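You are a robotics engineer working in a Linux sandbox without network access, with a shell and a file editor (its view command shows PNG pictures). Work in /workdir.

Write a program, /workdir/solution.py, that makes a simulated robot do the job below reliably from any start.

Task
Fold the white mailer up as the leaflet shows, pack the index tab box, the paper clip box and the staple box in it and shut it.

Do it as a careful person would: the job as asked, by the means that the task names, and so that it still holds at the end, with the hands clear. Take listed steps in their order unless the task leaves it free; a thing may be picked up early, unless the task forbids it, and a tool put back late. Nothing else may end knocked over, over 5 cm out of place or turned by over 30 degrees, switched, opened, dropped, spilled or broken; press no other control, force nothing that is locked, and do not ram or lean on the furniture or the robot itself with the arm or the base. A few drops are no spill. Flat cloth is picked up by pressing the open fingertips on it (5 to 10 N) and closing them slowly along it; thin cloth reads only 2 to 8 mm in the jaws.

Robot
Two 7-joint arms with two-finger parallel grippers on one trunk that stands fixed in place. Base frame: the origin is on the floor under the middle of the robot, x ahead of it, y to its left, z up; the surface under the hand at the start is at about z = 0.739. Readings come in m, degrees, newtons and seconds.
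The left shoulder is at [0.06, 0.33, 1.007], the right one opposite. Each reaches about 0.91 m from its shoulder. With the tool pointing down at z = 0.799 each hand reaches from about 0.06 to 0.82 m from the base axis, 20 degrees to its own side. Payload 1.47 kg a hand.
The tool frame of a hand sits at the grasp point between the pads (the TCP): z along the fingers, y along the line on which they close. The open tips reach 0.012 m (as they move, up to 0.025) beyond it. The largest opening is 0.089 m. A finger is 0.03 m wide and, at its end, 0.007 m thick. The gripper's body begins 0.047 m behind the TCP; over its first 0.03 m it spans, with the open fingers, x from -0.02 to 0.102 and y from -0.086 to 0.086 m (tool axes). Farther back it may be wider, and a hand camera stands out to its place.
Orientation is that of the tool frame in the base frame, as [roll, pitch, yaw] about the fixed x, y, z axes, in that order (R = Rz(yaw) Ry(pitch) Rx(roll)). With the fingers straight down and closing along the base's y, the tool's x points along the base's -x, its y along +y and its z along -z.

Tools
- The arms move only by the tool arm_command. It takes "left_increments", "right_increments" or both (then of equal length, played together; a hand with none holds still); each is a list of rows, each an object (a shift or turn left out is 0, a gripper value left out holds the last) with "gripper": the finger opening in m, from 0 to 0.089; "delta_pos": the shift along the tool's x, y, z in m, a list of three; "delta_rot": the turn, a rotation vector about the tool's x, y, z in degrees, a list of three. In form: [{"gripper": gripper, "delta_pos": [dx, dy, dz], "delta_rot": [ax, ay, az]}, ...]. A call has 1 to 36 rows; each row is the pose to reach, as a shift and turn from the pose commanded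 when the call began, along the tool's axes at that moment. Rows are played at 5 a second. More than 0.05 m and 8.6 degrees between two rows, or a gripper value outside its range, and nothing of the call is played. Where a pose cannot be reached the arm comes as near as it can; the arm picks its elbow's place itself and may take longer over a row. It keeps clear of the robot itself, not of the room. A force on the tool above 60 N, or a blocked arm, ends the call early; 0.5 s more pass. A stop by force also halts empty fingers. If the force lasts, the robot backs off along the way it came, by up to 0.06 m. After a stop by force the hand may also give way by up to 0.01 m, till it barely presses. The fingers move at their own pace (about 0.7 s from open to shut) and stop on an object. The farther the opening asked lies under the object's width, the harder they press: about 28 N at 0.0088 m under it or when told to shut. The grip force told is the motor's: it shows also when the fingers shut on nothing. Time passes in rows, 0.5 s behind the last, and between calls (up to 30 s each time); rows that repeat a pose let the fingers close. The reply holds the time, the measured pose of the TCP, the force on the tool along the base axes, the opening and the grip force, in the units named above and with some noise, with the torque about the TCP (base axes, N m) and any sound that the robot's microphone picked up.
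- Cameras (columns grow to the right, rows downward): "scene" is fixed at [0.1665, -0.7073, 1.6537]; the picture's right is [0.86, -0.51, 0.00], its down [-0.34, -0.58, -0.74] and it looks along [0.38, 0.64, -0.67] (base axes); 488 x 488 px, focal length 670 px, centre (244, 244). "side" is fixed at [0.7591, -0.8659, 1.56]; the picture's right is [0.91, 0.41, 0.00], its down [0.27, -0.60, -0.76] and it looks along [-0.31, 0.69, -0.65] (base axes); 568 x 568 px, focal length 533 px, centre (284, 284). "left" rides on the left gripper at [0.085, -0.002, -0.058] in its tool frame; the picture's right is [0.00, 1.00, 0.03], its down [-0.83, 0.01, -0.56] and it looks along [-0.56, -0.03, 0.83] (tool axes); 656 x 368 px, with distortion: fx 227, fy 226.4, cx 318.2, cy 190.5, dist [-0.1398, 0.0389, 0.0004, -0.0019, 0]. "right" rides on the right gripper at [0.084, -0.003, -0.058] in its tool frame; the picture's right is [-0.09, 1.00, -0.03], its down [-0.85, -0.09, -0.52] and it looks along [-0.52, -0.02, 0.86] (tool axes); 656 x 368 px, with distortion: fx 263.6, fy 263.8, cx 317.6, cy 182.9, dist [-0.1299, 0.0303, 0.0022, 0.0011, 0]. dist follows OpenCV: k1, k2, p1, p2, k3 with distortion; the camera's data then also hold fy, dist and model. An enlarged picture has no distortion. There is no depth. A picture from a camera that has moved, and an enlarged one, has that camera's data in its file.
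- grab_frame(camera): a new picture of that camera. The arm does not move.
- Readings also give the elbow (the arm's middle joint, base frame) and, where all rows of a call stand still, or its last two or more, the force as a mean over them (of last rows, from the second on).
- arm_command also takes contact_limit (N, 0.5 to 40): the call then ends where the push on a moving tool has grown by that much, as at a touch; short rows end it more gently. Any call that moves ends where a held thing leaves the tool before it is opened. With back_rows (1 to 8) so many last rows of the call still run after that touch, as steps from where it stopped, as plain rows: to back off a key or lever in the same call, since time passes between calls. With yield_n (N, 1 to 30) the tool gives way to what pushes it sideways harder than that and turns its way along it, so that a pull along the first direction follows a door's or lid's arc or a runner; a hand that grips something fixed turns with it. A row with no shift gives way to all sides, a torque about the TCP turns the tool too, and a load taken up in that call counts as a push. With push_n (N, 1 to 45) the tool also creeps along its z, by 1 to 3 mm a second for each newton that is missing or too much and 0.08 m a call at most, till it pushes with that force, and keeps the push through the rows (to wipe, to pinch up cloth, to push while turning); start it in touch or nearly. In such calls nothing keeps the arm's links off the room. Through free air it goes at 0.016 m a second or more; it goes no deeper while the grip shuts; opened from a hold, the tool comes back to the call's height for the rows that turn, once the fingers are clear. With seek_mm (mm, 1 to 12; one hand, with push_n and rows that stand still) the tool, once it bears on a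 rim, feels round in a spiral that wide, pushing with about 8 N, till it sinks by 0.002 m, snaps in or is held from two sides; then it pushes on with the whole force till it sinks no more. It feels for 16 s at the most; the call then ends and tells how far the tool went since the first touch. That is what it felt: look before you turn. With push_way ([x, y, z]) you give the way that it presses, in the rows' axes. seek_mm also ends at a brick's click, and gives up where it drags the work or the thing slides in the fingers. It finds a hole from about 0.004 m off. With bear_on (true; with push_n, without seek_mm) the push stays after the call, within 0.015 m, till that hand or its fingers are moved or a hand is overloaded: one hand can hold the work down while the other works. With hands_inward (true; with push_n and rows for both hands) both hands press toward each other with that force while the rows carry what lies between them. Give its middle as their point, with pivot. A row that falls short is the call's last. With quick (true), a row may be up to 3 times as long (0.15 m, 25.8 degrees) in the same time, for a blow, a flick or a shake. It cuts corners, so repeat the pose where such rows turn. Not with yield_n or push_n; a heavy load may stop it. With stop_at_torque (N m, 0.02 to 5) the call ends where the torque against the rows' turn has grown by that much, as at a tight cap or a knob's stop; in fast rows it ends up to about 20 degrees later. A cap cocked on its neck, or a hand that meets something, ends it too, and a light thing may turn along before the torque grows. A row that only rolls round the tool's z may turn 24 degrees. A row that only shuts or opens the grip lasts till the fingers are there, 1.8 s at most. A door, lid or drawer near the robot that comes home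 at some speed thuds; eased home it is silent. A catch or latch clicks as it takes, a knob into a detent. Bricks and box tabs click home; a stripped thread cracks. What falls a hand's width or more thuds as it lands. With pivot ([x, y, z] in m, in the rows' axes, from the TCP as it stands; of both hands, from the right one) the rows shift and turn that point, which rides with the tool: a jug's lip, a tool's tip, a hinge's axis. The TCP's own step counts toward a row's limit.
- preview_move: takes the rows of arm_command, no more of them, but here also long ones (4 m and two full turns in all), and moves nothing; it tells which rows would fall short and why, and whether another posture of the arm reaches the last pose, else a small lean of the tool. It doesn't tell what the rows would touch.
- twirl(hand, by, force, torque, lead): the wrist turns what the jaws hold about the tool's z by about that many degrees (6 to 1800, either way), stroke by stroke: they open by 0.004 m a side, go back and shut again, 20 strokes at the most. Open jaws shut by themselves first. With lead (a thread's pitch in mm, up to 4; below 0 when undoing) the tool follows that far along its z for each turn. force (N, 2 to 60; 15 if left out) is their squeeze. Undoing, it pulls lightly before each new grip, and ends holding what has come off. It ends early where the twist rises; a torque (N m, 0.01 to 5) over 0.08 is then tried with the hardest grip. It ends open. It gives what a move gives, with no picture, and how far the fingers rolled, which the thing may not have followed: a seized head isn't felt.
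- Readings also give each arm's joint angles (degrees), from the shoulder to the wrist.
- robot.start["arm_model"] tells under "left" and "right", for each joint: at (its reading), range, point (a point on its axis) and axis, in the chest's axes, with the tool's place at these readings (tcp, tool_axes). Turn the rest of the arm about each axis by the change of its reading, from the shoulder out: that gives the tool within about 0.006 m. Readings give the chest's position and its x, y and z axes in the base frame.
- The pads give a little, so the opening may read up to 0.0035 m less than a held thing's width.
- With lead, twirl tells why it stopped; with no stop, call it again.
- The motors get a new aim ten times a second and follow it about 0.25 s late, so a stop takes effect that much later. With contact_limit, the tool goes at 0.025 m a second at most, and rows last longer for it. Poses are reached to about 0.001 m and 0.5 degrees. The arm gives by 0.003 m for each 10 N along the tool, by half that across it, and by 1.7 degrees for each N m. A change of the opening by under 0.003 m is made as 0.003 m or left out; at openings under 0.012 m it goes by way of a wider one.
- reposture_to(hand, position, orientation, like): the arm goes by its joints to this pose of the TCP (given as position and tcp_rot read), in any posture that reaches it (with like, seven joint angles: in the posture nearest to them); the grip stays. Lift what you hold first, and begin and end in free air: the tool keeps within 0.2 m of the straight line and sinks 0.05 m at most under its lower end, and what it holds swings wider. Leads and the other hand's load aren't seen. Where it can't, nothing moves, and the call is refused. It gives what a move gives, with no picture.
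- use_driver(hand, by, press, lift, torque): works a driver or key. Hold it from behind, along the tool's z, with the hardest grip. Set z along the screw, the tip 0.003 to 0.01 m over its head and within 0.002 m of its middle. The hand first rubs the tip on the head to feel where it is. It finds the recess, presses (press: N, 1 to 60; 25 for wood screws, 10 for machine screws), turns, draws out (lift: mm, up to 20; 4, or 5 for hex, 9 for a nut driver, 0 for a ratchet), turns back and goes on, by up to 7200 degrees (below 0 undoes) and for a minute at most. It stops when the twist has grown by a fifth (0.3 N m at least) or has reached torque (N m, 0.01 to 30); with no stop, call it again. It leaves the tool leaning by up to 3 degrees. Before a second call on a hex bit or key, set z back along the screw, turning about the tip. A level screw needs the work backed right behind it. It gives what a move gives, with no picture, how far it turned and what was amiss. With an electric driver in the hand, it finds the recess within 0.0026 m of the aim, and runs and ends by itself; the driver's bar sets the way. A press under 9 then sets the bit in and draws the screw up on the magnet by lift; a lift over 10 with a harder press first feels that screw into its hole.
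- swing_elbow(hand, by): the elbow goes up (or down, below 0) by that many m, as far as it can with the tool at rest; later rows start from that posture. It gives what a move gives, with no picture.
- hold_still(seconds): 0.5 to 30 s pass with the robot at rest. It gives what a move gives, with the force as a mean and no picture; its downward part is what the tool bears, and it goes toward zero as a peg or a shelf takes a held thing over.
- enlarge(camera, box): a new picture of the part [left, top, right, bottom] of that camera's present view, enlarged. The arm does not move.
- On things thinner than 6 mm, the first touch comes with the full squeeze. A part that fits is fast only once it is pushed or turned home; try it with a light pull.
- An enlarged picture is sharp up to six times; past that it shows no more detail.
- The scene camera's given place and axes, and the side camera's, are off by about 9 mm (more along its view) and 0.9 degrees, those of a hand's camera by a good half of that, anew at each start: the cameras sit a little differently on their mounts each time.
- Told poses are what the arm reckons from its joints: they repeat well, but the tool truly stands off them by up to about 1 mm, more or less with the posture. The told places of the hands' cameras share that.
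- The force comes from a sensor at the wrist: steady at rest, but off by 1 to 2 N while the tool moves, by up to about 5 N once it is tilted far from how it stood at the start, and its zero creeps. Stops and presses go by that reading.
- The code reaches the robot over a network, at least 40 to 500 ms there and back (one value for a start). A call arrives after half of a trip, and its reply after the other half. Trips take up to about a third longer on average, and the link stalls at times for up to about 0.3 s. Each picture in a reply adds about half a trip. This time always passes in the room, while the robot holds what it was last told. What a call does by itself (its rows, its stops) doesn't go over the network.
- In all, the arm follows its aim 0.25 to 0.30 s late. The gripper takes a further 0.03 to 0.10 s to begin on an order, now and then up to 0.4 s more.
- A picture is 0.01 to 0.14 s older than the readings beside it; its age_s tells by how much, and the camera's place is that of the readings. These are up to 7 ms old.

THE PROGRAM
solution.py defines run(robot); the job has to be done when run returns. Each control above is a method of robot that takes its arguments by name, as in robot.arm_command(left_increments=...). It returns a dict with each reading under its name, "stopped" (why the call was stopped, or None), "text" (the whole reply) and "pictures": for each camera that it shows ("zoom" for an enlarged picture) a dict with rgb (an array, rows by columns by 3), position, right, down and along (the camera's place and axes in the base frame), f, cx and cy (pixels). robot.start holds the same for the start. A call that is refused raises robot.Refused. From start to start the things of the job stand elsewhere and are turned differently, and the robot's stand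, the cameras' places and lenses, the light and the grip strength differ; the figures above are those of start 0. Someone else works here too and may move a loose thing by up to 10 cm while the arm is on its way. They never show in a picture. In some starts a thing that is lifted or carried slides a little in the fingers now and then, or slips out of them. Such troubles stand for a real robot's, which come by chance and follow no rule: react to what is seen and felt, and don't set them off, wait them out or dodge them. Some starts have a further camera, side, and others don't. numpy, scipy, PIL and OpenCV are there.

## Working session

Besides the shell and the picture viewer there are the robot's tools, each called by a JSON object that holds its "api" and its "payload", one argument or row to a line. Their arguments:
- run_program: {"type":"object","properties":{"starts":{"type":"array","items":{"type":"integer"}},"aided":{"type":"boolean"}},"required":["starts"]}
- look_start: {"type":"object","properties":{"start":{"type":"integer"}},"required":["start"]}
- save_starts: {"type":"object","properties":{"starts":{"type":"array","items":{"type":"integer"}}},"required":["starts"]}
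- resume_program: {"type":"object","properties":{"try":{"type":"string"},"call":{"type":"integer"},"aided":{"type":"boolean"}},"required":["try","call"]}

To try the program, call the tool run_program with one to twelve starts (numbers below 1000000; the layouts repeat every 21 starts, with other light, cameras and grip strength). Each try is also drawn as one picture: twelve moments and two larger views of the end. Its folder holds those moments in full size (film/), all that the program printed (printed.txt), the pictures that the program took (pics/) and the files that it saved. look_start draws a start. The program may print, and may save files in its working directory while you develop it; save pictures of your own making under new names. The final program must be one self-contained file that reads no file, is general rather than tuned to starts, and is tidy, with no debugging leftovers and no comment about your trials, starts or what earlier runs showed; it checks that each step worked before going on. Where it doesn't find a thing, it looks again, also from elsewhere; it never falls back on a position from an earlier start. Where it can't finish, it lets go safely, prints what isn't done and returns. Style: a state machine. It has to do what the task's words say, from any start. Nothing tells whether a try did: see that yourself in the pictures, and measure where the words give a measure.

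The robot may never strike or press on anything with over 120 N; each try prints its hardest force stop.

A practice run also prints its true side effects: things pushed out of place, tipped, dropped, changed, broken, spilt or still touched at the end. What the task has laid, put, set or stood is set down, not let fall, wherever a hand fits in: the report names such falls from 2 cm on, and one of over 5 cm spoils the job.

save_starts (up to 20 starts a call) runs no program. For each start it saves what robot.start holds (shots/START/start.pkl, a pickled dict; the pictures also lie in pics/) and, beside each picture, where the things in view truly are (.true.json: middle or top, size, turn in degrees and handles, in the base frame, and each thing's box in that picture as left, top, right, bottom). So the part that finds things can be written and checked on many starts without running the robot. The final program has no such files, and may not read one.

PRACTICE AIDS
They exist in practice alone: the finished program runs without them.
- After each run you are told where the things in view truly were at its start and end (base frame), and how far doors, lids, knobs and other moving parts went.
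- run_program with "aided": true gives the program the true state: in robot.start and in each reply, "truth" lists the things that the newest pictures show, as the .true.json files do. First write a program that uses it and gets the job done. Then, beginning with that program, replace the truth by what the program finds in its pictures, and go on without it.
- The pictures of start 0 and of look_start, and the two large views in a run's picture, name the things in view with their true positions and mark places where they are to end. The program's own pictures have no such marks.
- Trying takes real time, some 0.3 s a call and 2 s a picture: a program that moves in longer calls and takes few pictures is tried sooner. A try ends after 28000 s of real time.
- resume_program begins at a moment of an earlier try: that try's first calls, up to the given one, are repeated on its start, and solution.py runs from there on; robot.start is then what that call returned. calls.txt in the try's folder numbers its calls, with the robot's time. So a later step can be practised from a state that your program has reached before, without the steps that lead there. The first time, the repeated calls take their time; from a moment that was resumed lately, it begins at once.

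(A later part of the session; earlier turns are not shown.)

```bash
cd /workdir; cat src/e_scene.py src/f_fold.py
```

```text
class Scene:
    """What is known of the mailer, the boxes and the desk, kept up to date from pictures."""
    VIEWPOINTS = [((0.48, 0.25, 1.08), (0, 25, 180)), ((0.56, 0.2, 1.03), (75, 15, 230)),
                  ((0.55, 0.3, 1.02), (-70, 45, 130)), ((0.55, 0.17, 1.0), (0, 0, 0)),
                  ((0.62, 0.2, 1.08), (0, 50, 180)), ((0.42, 0.45, 1.05), (30, 30, 200))]
    SURE = 0.65

    def __init__(self, hands):
        self.hands = hands
        self.mailer = self.plan = self.margin = None
        self.boxes, self.packed, self.views = {}, [], []

    def look_round(self):
        """Take the hands from one high viewpoint to the next; yields all views so far."""
        self.views = []
        for place, axes in self.VIEWPOINTS:
            poses = {side: Pose(np.multiply(place, (1, side, 1)), hand_axes(*np.multiply(axes, (side, 1, side))), 0)
                     for side in SIDES}
            if self.views:
                self.hands.fly({side: [pose] for side, pose in poses.items()})
            else:
                for side, pose in poses.items():
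                    self.hands.unwind(side, pose)
            self.views = self.views + self.hands.look(*SIDES)
            yield self.views

    def survey(self):
        """Find everything. The flat blank also shows how the cameras sit and how high the desk is."""
        for views in self.look_round():
            if len(views) < 8:
                continue
            mailer = self.mailer = find_blank(views[:2] + views[6:], 0.74)
            fit(mailer, views, dict(x=0.02, y=0.02, z=0.01, yaw=3), (12, 8, 5, 3, 1.5, 1.5),
                [self.hands[side].errors for side in SIDES])
            self.boxes = {name: find_box(SmallBox(name, 0, 0, mailer['z'], 0), views, mailer) for name in BOX_SIZES}
            if min(agreement(mailer, views), *(sureness(box, views, mailer) for box in self.boxes.values())) > self.SURE:
                self.plan = Plan(mailer['z'], 0.005)
                self.margin = desk_margin(self.plan, views, mailer, self.boxes.values())
                return
        raise Failure('the flat mailer and the three boxes were not all found')

    def locate(self, unsure=()):
        """Look how the mailer lies and is folded. Returns how far it is from where it was thought to be."""
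        self.views = self.hands.look(*SIDES)
        found = find_mailer(self.mailer, self.views, unsure)
        if agreement(found, self.views) < self.SURE:
            raise Failure('the mailer is not seen as it should be')
        moved = norm(found.to_base(X / 10) - self.mailer.to_base(X / 10))
        self.mailer.state.update(found.state)
        return moved

    def find_again(self):
        """Study the mailer afresh from beside it. If it is not there, seek it from high up first."""
        def study():
            self.turn_hands({side: self.ready(side) for side in SIDES})
            self.hands.fly({side: [self.ready(side)] for side in SIDES})
            self.locate(PANELS)

        try:
            study()
        except Failure:
            self.rise()
            *_, views = self.look_round()
            self.mailer.state.update(find_mailer(self.mailer, views, ()).state)
            study()

    def check(self, folds):
        """Look whether panels stand as they should. folds: name -> (likely, least, greatest) angle."""
        self.mailer.state.update({name: angles[0] for name, angles in folds.items()})
        self.locate(folds)
        for name, (_, least, greatest) in folds.items():
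            if not least <= self.mailer[name] <= greatest:
                raise Failure('the panel %s stands at %d degrees' % (name, self.mailer[name]))

    def locate_box(self, name, views):
        """Whether these views show a box for sure; its place is then brought up to date."""
        box = find_box(self.boxes[name], views, self.mailer)
        if sureness(box, views, self.mailer) > self.SURE:
            self.boxes[name] = box
        return self.boxes[name] is box

    def approach(self, ways):
        """Fly along ways(), and follow the mailer if it has been moved in the meantime."""
        self.hands.fly(ways())
        for _ in range(3):
            if self.locate() < 0.005:
                return
            self.hands.fly({side: way[-1:] for side, way in ways().items()})
        raise Failure('the mailer does not keep still')

    def headroom(self):
        """The height at which a hand passes over everything."""
        return self.mailer['z'] + (0.28 if self.mailer['back'] > 20 else 0.18)

    def rise(self):
        top = self.headroom()
        ways = {side: [arm.drawn_in(arm.shifted(UP * (top - arm.aim.p[2])))]
                for side, arm in self.hands.arms.items() if arm.aim.p[2] < top - 0.01}
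        if ways:
            self.hands.fly(ways)

    def turn_hands(self, poses):
        """Turn the hands as in these poses, high up and each out on its own side."""
        def outside(side, pose):
            place = pose.p[0], side * max(side * pose.p[1], 0.26), self.headroom()
            return self.hands[side].drawn_in(pose._replace(p=np.array(place)))

        self.rise()
        self.hands.fly({side: [outside(side, arm.aim)] for side, arm in self.hands.arms.items()})
        for side, pose in poses.items():
            self.hands.unwind(side, outside(side, pose))

    def ready(self, side):
        """Where a hand waits beside the mailer, clear of all panels and with a good view of them."""
        return self.mailer.pose([0.21, -0.07, 0.12], hand_axes(-90, 45, 0), side=side)


# ---------------------------------------------------------------- bringing the blank into place

PIVOT = np.array([0, 0.04, 0])          # the middle of the smallest circle round the blank
WORK_YAW = 90


def pad_pose(mailer, point, R, outwards, g, side=1):
    """The pose that sets the lower edge of the outer finger's pad at a point."""
    return mailer.pose(point, R, g, Y * g / 2 * np.sign(R[:, 1] @ outwards), side)


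def way_to_work_place(scene):
    """The blank at each step of sliding to the work place and then turning there.

    The work place is as near as it can be with the lid's wings still on the desk."""
    mailer = scene.mailer
    for goal in np.linspace((0.49, 0), (0.53, -0.03), 5):
        if scene.plan.read(scene.margin, goal + (-0.185, 0.104)) > 0.01:
            break
    start, turn = mailer.to_base(PIVOT)[:2], wrap(WORK_YAW - mailer['yaw'])
    steps = [(place, 0) for place in np.linspace(start, goal, int(norm(goal - start) / 0.015) + 2)]
    steps += [(goal, angle) for angle in np.linspace(0, turn, int(abs(turn) / 5) + 2)]
    way = []
    for place, angle in steps:
        x, y = place - (rot(UP, mailer['yaw'] + angle) @ PIVOT)[:2]
        way.append(mailer.altered(dict(x=x, y=y, yaw=mailer['yaw'] + angle)))
    return way


def feel_desk(hands, poses, doubt=0.0014):
    """Lower open fingers till they touch the desk. Returns how far under these poses each went."""
    hands.play({side: [pose._replace(p=pose.p + UP * (doubt + z)) for z in (0.007, 0.002)] for side, pose in poses.items()})
    free = {side: hands[side].force[2] for side in poses}
    depths, feeling = {}, list(poses)
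    for depth in np.arange(-doubt, doubt + 0.004, 0.0007):
        depths.update(dict.fromkeys(feeling, depth))
        hands.play({side: [poses[side]._replace(p=poses[side].p - UP * depth)] for side in feeling})
        feeling = [side for side in feeling if hands[side].force[2] - free[side] < 1.2]
        if not feeling:
            return depths
    raise Failure('the fingers did not meet the desk')


def place_blank(scene, hands):
    """Cage the blank between two finger pads in opposite inside corners, and steer it."""
    mailer = scene.mailer

    def cage(blank, side, corner, flips, gap=0, z=0):
        corner = side * np.r_[corner, 0]
        R = hand_axes(flips[side > 0] - 45 * corner[0] * corner[1], 6, bearing(corner))
        return pad_pose(blank, corner * (0.153 + gap, 0.067 + gap, 0) + UP * z, R, corner, 0.06)

    def workable(*grip):
        return list(takewhile(lambda blank: all(hands[side].reaches(cage(blank, side, *grip)) for side in SIDES)
                              and (blank.axes @ np.r_[grip[0] * np.array([0.153, 0.067]), 0])[1] > 0.05,
                              way_to_work_place(scene)))

    for _ in range(5):
        goal = way_to_work_place(scene)[-1]
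        if norm(goal.origin - mailer.origin) < 0.012 and abs(goal['yaw'] - mailer['yaw']) < 4:
            return
        grip = max(product(product(SIDES, SIDES), product((0, 180), repeat=2)), key=lambda grip: (
            len(workable(*grip)),
            -sum(np.dot(hands[side].strain(cage(mailer, side, *grip)), (500, 1)) ** 2 for side in SIDES)))
        scene.turn_hands({side: cage(mailer, side, *grip) for side in SIDES})
        scene.approach(lambda: {side: [cage(mailer, side, *grip, 0.008, z) for z in (0.12, 0.04)] for side in SIDES})
        way = workable(*grip)
        if not way:
            continue
        depths = feel_desk(hands, {side: cage(mailer, side, *grip, 0.008) for side in SIDES}, 0.004)
        hands.play({side: [cage(blank, side, *grip, 0, 0.0007 - depths[side]) for blank in way] for side in SIDES})
        mailer.state.update(way[-1].state)
        hands.fly({side: [cage(mailer, side, *grip, 0.004), cage(mailer, side, *grip, 0.008, 0.12)] for side in SIDES})
        scene.locate()
    raise Failure('the blank did not come to the work place')


def calibrate(scene, hands):
    """Learn each arm's own error from a touch of the desk, and its camera's from close views of the blank."""
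    mailer = scene.mailer

    def by_blank(side, z):
        return pad_pose(mailer, [0.23, -0.1, z], hand_axes(-90, 4, 0), X, 0.06, side)

    scene.turn_hands({side: by_blank(side, 0) for side in SIDES})
    scene.approach(lambda: {side: [by_blank(side, 0.03)] for side in SIDES})
    feel_desk(hands, {side: by_blank(side, 0) for side in SIDES}, 0.004)
    rises = {side: by_blank(side, 0).p[2] - hands[side].pose.p[2] for side in SIDES}
    hands.fly({side: [by_blank(side, 0.03)] for side in SIDES})
    views = []
    for point, axes in (((0.12, -0.02, 0.03), (-90,)), ((0.12, 0.06, 0.05), (0,)), ((0.21, 0.04, 0.1), (-150,)),
                        ((0.16, 0.03, 0.22), (-60, 15, 0)), ((0.21, -0.07, 0.12), (-90, 45, 0))):
        hands.fly({side: [mailer.pose(point, hand_axes(*axes), side=side)] for side in SIDES})
        views += hands.look(*SIDES)
    before = {side: hands[side].errors[6:].copy() for side in SIDES}
    for side in SIDES:
        hands[side].errors[8] += rises[side]
    fit(mailer, views, dict(x=0.005, y=0.005, yaw=2), (10, 6, 3, 1.5, 1.5), [hands[side].errors for side in SIDES])
    for side, arm in hands.arms.items():
        arm.aim = arm.shifted(arm.errors[6:] - before[side])
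    if agreement(mailer, views) < scene.SURE:
        raise Failure('the views of the blank do not agree')


# ---------------------------------------------------------------- folding the tray

def fingertip(mailer, point, normal, R, side=1):
    """Shut fingers that just touch a face at a point."""
    return mailer.pose(point, R, 0, np.r_[-FINGER * np.clip((normal @ R)[:2] * 8, -1, 1), 0], side)


def hold_pose(mailer, side, spot, R, z=0):
    """Shut fingers on the flat board."""
    return mailer.pose([*spot, BOARD + FINGER @ abs(R[2, :2]) + z], R, side=side)


def hold_down(scene, hands, side, spot, R, force=30):
    hands.go(side, *(hold_pose(scene.mailer, side, spot, R, z) for z in (0.008, 0.002, -0.001)), step=0.012)
    hands.bear_down(side, force)


def hold_side_panel(scene, hands, side):
    """Let one hand pin the blank down by its flat side panel, and bring the other one to wait."""
    mailer, spot, R = scene.mailer, (0.146, 0), hand_axes(-90, 45, 0)
    if hands[side].bearing_on:
        return
    scene.approach(lambda: {side: [scene.ready(side), hold_pose(mailer, side, spot, R, 0.02)]})
    hold_down(scene, hands, side, spot, R)
    if hands[-side].bearing_on:
        hands.lift_off(-side)
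    hands.fly({-side: [scene.ready(-side)]})


class FreeEdge:
    """A panel's edge that lies on the desk, some length outwards from a point of its hinge."""

    def __init__(self, mailer, hinge, outwards, length, camera, g=0.06, lean=4.2):
        self.mailer, self.hinge, self.outwards, self.length, self.g = mailer, np.r_[hinge, 0.], outwards, length, g
        self.R = hand_axes(camera, lean, camera + 90 * np.sign(sin(bearing(outwards) - camera)))

    def pad(self, out, z, angle=0):
        """The pad's lower edge keeps in line with the edge of the panel, which stands at an angle."""
        axis = np.cross(self.R[:, 0], rot(np.cross(self.outwards, UP), angle) @ self.R[:, 0])
        R = from_rotvec(np.degrees(axis)) @ self.R
        return pad_pose(self.mailer, self.hinge + self.outwards * out + UP * z, R, self.outwards, self.g)

    def hover(self, z):
        return self.pad(self.length + 0.007, z)

    def pry(self, hands, side, push, top, slant=0):
        """Press the pad on the edge, towards the hinge, and lift the panel by friction.

        slant: how far the edge's normal points along x."""
        arm = hands[side]

        def radial(angle):
            return self.outwards * cos(angle) + UP * sin(angle)

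        def pressing(angle, force):
            lift = radial(angle + 90) * min(0.2, angle * 0.017) / self.length
            radius = self.length - 0.00017 * force
            pose = self.pad(radius * cos(angle), radius * sin(angle), angle)
            return pose._replace(p=pose.p + arm.give(self.mailer.axes @ (lift - (radial(angle) + X * slant) * force)))

        free = arm.force
        self.hinge[2] -= feel_desk(hands, {side: self.hover(0)})[side] + 0.0002
        hands.go(side, pressing(0, 0), pressing(0, push / 2))
        for angles, force in ((0,), push + 1), ((0,), push + 1), ((1, 2), push), ((5, 9, 14), push), ((19, 24), push):
            hands.go(side, *(pressing(angle, force) for angle in angles))
            felt = (arm.force - free) @ self.mailer.axes @ radial(angles[-1])
            self.length -= np.clip((force - felt) * 0.0006, -0.002, 0.002)
        hands.go(side, *(pressing(angle, push * (1.3 - angle / 80)) for angle in np.linspace(30, top, 4)))
        z = self.length * sin(top * 0.45)
        hands.go(side, pressing(top * 0.85, push * 0.4), pressing(top * 0.65, push / 4), pressing(top / 2, 0),
                 self.pad(self.length + 0.01, z), self.pad(self.length + 0.01, z + 0.03))
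        arm.settle()


def lift_front(scene, hands):
    """Raise the front wall's edge far enough for a finger to get behind it."""
    mailer, spot, R = scene.mailer, (0, 0.022), hand_axes(-90, 35, 0)
    edge = FreeEdge(mailer, (-0.04, -0.054), -Y, 0.065, 180)
    scene.turn_hands({1: hold_pose(mailer, 1, spot, R), -1: edge.hover(0)})
    scene.approach(lambda: {1: [hold_pose(mailer, 1, spot, R, 0.02)], -1: [edge.hover(0.02)]})
    hold_down(scene, hands, 1, spot, R)
    edge.pry(hands, -1, 12, 48)
    hands.lift_off(1)
    hands.fly({1: [scene.ready(1)], -1: [edge.hover(0.08)]})
    scene.check({'front': (14, 8, 60)})


def lift_back(scene, hands):
    """The same for the back wall, which is lifted with the lid by a wing's edge."""
    if scene.mailer['back'] > 10:
        return
    edge = FreeEdge(scene.mailer, (0.104, 0.054), Y, 0.155, 160, 0.08, 3)
    hold_side_panel(scene, hands, 1)
    scene.approach(lambda: {-1: [edge.hover(0.08), edge.hover(0.03)]})
    edge.pry(hands, -1, 8, 52, 0.3)
    scene.check({'back': (13, 9, 60)})


def sweep_wall(scene, hands, way, length, keys):
    """Fold a long wall well past upright with shut fingers, for it springs back.

    Each key holds the wall's angle, the finger's x, its depth under the edge and its two leans."""
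    arm, out, wall = hands[-1], way * Y, 'back' if way > 0 else 'front'

    def finger(angle, x, depth, lean, sideways, press=0):
        R = rot(X, -way * lean) @ hand_axes(180, sideways, 0)
        radial, normal = out * cos(angle) + UP * sin(angle), out * sin(angle) - UP * cos(angle)
        edge = np.array([x, way * 0.054, BOARD / 2]) + radial * length + normal * BOARD / 2
        upwards = out * sin(lean) + UP * cos(lean) if angle < 90 - lean else radial
        return scene.mailer.pose(edge - upwards * depth + (out * cos(lean) - UP * sin(lean)) * (FINGER[1] - press), R)

    keys = [key for key in keys if key[0] > scene.mailer[wall] - 7]
    angle, x, depth, lean, sideways = keys[0][:5]
    above = finger(angle, x, depth, lean, sideways, -0.015)
    above = above._replace(p=above.p + UP * 0.06)
    hands.fly({-1: [above._replace(g=arm.aim.g), above, finger(angle, x, depth - 0.003, lean, sideways, -0.012)]})
    hands.go(-1, *(finger(*key) for key in keys), step=0.04)
    push_way = unit(arm.give(scene.mailer.axes @ (-UP - 0.4 * out))) @ arm.aim.R
    hands.go(-1, *[arm.aim] * 7, push_n=22, push_way=push_way.tolist())
    arm.aim = arm.shifted(-arm.give(arm.force))
    back = [(150, *keys[-1][1:5])] + [key[:5] for key in keys[-2::-1] if key[0] > 72] + [(68, *keys[0][1:5])]
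    hands.go(-1, *(finger(*key) for key in back))
    hands.fly({-1: [arm.shifted(UP * (0.1 if way > 0 else 0.045))]})
    scene.mailer.state.update({(wall + ' ear', side): -10 for side in SIDES})


def fold_back(scene, hands):
    hold_side_panel(scene, hands, 1)
    keys = [(angle, 0.112, 0.018, 25, 10) for angle in (12, 18, 26, 35, 45, 55, 65, 77, 89, 101)]
    keys += [(112, 0.105, 0.025, 25, 5), (122, 0.075, 0.04, 22, 0), (129, 0.045, 0.07, 17, 0),
             (135, 0.02, 0.103, 10, 0), (146, 0.02, 0.106, 5, 0)]
    sweep_wall(scene, hands, 1, 0.157, keys)
    hands.fly({-1: [scene.mailer.pose(point, hand_axes(180)) for point in ([0.05, -0.05, 0.26], [-0.03, -0.135, 0.12])]})
    scene.check({'back': (78, 66, 100), 'lid': (6, -10, 30)})


def fold_front(scene, hands):
    hold_side_panel(scene, hands, 1)
    sweep_wall(scene, hands, -1, 0.065, [(angle, -0.045, 0.012, 8, -10, 0.002) for angle in range(14, 147, 12)])
    hands.fly({-1: [scene.mailer.pose([-0.19, -0.1, 0.13], hand_axes(-110)), scene.ready(-1)]})
    scene.check({'front': (78, 66, 100)})


def fold_ears(scene, hands, side):
    """Fold both ears of a side flat against their walls, from where they spring back to square."""
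    mailer, R = scene.mailer, hand_axes(-90, 45, 0)
    hold_side_panel(scene, hands, -side)
    for wall, way, tilts in ('front', -1, (10, 0, 0, 0)), ('back', 1, (-10, 0, 2, 24)):
        upright = mailer[wall]
        up, inwards = way * Y * cos(upright) + UP * sin(upright), UP * cos(upright) - way * Y * sin(upright)

        def finger(angle, gap=0):
            tilted = rot(X, np.interp(angle, (0, 50, 115, 170), tilts)) @ R
            behind = X * sin(angle) - inwards * cos(angle)
            point = ((0.0905, way * 0.054, 0) + up * 0.008 + (X * cos(angle) + inwards * sin(angle)) * 0.037
                     + behind * (FINGER @ abs(behind @ tilted)[:2] + BOARD / 2 + gap))
            point[2] = 0.011 + 0.05 * cos(upright) * max(0, sin(angle))
            return mailer.pose(point, tilted, side=side)

        start = mailer[wall + ' ear', side] - 4
        if start > 74:
            continue
        way_in = [[0.17, way * 0.02, 0.03]] + [[0.17, way * 0.09, 0.03], [0.145, way * 0.095, 0.02]] * int(start < 20)
        hands.fly({side: [mailer.pose(point, R, side=side) for point in way_in]})
        hands.go(side, finger(start, 0.01), *map(finger, np.linspace(start, 176, 13)), finger(176))
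        hands.go(side, *map(finger, (161, 135, 110)),
                 *(mailer.pose(point, R, side=side) for point in ([0.09, 0, 0.03], [0.14, 0, 0.035])))
    hands.fly({side: [scene.ready(side)]})
    scene.check({(ear, side): (87, 78 if side > 0 else 65, 115) for ear in ('front ear', 'back ear')})


def lift_side(scene, hands, side):
    """Pry a side's edge off the desk."""
    if sum(scene.mailer[panel, side] for panel in ('outer', 'rim', 'inner')) > 14:
        return
    edge = FreeEdge(scene.mailer, (side * 0.162, -0.025), side * X, 0.07, -90)
    scene.approach(lambda: {side: [edge.hover(0.08), edge.hover(0.02)]})
    edge.pry(hands, side, 8, 55)
    scene.check({('inner', side): (19, 11, 70)})


def draw_walls(scene, hands, side, openings):
    """Close the jaws over the slanting tops of a side's ears: that draws the long walls upright."""
    def over_ears(g, force=16, out=0, up=0):
        z = BOARD / 2 + np.sqrt(0.0667 ** 2 - (0.054 - g / 2 - FINGER[1]) ** 2)
        pose = scene.mailer.pose([0.092 + out, 0, z + up], hand_axes(180, 86, 0), g, (-FINGER[0], 0, -0.016), side)
        return pose._replace(p=pose.p + hands[side].give(-UP * force))

    if hands[side].bearing_on:
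        g = openings[0]
        hands.lift_off(side)
        hands.fly({side: [scene.mailer.pose([0.17, 0, 0.07], hand_axes(-90, 45, 0), side=side),
                          over_ears(g, 0, 0.05, 0.03), over_ears(g, 0, 0, 0.012)]})
        scene.locate()
        hands.go(side, over_ears(g, 0, 0, 0.001), over_ears(g, 8), over_ears(g))
    hands.go(side, *map(over_ears, openings))
    scene.mailer.state.update(dict.fromkeys(('front', 'back'), np.interp(openings[-1], (0.027, 0.054), (87, 76))))


def at_side(mailer, side, x, z, lean, g):
    """The pose that puts the inner fingertip at a place by a side, with the wrist leaning outwards."""
    return pad_pose(mailer, [x, -0.014, z], rot(Y, lean) @ hand_axes(-90, 7, -90), -X, g, side)


def round_hinge(mailer, side, z, angle, radius, lean=40, g=0):
    """The fingertip at a place about the side's lower or upper hinge, which is at height z."""
    return at_side(mailer, side, 0.093 + radius * cos(angle), z + radius * sin(angle), lean, g)


def roll_pose(mailer, side, angle, lean, radius=0.05):
    """One finger keeps the outer wall upright while the other holds the inner wall at an angle."""
    top = np.array([0.093, 0.067])
    rim = 90 + np.interp(angle, (180, 225), (55, 80))
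    normal, closing = np.array([sin(angle), -cos(angle)]), np.array([-cos(lean), sin(lean)])
    x, z = inner = (top + 0.0065 * np.array([cos(rim), sin(rim)]) + radius * np.array([cos(angle), sin(angle)])
                    + normal * (BOARD / 2 + 0.005 * max(0, -normal @ closing)))
    g = max((inner - top) @ closing + BOARD / 2, (top[0] - x + BOARD / 2) / cos(lean))
    return at_side(mailer, side, x, z, lean, g)


def astride(mailer, side, x, z, g):
    """The jaws across a side wall."""
    return mailer.pose([x, -0.012, z], hand_axes(-90, 7, -90), g, side=side)


def raise_side(scene, hands, side):
    """Take a side up on shut fingers. They keep near its edge, so that only the lowest crease yields."""
    mailer = scene.mailer
    at = partial(round_hinge, mailer, side, 0)
    hands.fly({side: [at(30, 0.17, g=hands[side].aim.g), at(19, 0.187), at(10, 0.18)]})
    hands.go(side, at(3, 0.157), at(2.8, 0.147), at(3, 0.136), at(8.5, 0.1305), at(19, 0.127), at(29, 0.125),
             *(at(angle, 0.122) for angle in range(40, 101, 12)), at(89, 0.091), step=0.014)
    mailer.state.update({('rim', side): 5, ('inner', side): 22})
    scene.check({('outer', side): (88, 65, 115)})


def fold_rim(scene, hands, side):
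    """Fold the first of the two creases on top, which takes a push close to it, and open the jaws over it."""
    at = partial(round_hinge, scene.mailer, side, 0.067)
    hands.go(side, at(100, 0.017), at(116, 0.018), at(132, 0.018), at(148, 0.019), at(164, 0.02),
             at(180, 0.021, 32), at(200, 0.024, 20))
    hands.go(side, at(198, 0.036, 0), *(at(192, 0.05, -24, g) for g in np.linspace(0, 0.073, 7)), at(192, 0.05, 12, 0.073))


def catch_side(scene, hands, side):
    """Put the open jaws over a side that has sprung open, and stand it up again."""
    def over(outer, gap=0):
        x, _, z = (0.093, 0, 0) + rot(Y, 90 - outer) @ (-0.049, 0, 0.062 + gap)
        return at_side(scene.mailer, side, x, z, 106 - outer, 0.073)

    outer = max(scene.mailer['outer', side], 42)
    hands.fly({side: [over(outer, 0.06)]})
    hands.go(side, *map(over, np.linspace(outer, 90, 7)), step=0.014)


def lock_side(scene, hands, side):
    """Roll the inner wall over the ears, pinch it upright and press its tabs into their slots."""
    mailer, arm = scene.mailer, hands[side]
    wall = partial(astride, mailer, side)
    hands.heard, thickness = '', 0.024
    hands.go(side, *(roll_pose(mailer, side, *key) for key in ((198, 12), (210, 8), (225, 4), (240, 0), (252, 0))))
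    hands.go(side, wall(0.08, 0.025, 0.034), wall(0.08, 0.009, 0.034))
    for _ in range(10):
        hands.go(side, *[wall(0.0945 - max(thickness - 0.014, 0.0095) / 2, 0.009, 0)] * 2)
        thickness = arm.pose.g
        hands.go(side, wall(0.0945 - thickness / 2, 0.009, thickness + 0.004))
        if thickness < 0.0105:
            break
    hands.go(side, wall(0.088, 0.013, 0.032), wall(0.082, 0.016, 0.05), wall(0.082, 0.016, 0.05), wall(0.082, 0.083, 0.05))
    hands.go(side, *[wall(0.088, 0.083, 0)] * 3, wall(0.088, 0.072, 0))
    hands.go(side, arm.shifted(arm.give(-UP * 42)), step=0.003)
    hands.go(side, wall(0.088, 0.071, 0), wall(0.088, 0.086, 0))
    if 'click' not in hands.heard:
        mailer.state.update({('outer', side): 47, ('rim', side): 52, ('inner', side): 52})
        raise Failure('the tabs did not click home')
    angles = {'front': 89, 'back': 89, ('front ear', side): 90, ('back ear', side): 90,
              ('outer', side): 90, ('rim', side): 94, ('inner', side): 86}
    mailer.state.update(angles)
    mailer.locked.update(angles)


def on_wall(mailer, side, gap, out=0):
    return fingertip(mailer, [0.091 + out, -0.015, 0.0685 + gap], UP, hand_axes(-90, 50, 0), side)


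def hold_wall(scene, hands, side, force):
    """Pin the tray down by the top of a finished side wall."""
    arm = hands[side]
    hands.go(side, on_wall(scene.mailer, side, 0.012), on_wall(scene.mailer, side, 0.002))
    hands.go(side, arm.shifted(arm.give(-UP * force) - UP * 0.002), step=0.005)


def spread_ears(scene, hands, side):
    """Open the jaws between a side's ears, so that they stand inside the line of the outer wall."""
    def between(x, z, g):
        return scene.mailer.pose([x, 0, z], hand_axes(180, 70, 0), g, side=side)

    hands.fly({side: [between(0.125, 0.06, 0.01), between(0.115, 0.028, 0.01)]})
    hands.go(side, *(between(x, 0.028, g) for x, g in (
        (0.09, 0.01), (0.075, 0.02), (0.06, 0.04), (0.058, 0.06), (0.058, 0.08), (0.058, WIDEST), (0.058, WIDEST),
        (0.058, 0.04), (0.075, 0.02), (0.115, 0.02))), between(0.15, 0.07, 0.02))


def fold_first_side(scene, hands):
    sprung = scene.mailer['rim', 1] + scene.mailer['inner', 1] > 55
    hold_side_panel(scene, hands, -1)
    lift_side(scene, hands, 1)
    draw_walls(scene, hands, -1, (0.078, 0.07, 0.062, 0.054))
    if not sprung:
        raise_side(scene, hands, 1)
    draw_walls(scene, hands, -1, (0.047, 0.04, 0.033, 0.027))
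    (catch_side if sprung else fold_rim)(scene, hands, 1)
    lock_side(scene, hands, 1)
    hands.lift_off(-1)
    hands.fly({-1: [hands[-1].shifted(scene.mailer.axes @ X * -0.06)]})


def fold_second_side(scene, hands):
    scene.approach(lambda: {1: [on_wall(scene.mailer, 1, 0.015)]})
    hold_wall(scene, hands, 1, 32)
    if scene.mailer['rim', -1] + scene.mailer['inner', -1] > 55:
        catch_side(scene, hands, -1)
    else:
        if scene.mailer['outer', -1] < 10:
            spread_ears(scene, hands, -1)
        lift_side(scene, hands, -1)
        raise_side(scene, hands, -1)
        fold_rim(scene, hands, -1)
    lock_side(scene, hands, -1)
    hands.lift_off(1)


def place_tray(scene, hands):
    """Draw the tray nearer by a side wall, to where both hands reach round the lid."""
    mailer = scene.mailer
    wall = partial(astride, mailer, 1, 0.09)
    scene.approach(lambda: {1: [wall(0.09, 0.035)], -1: [scene.ready(-1)]})
    hands.go(1, wall(0.04, 0.035), wall(0.04, 0.035), wall(0.04, 0), wall(0.04, 0))
    mailer.state.update(x=0.45, y=0, yaw=WORK_YAW)
    hands.go(1, wall(0.042, 0), wall(0.04, 0), wall(0.04, 0.035), wall(0.09, 0.035))
    hands.fly({1: [scene.ready(1)]})
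    scene.locate()
```

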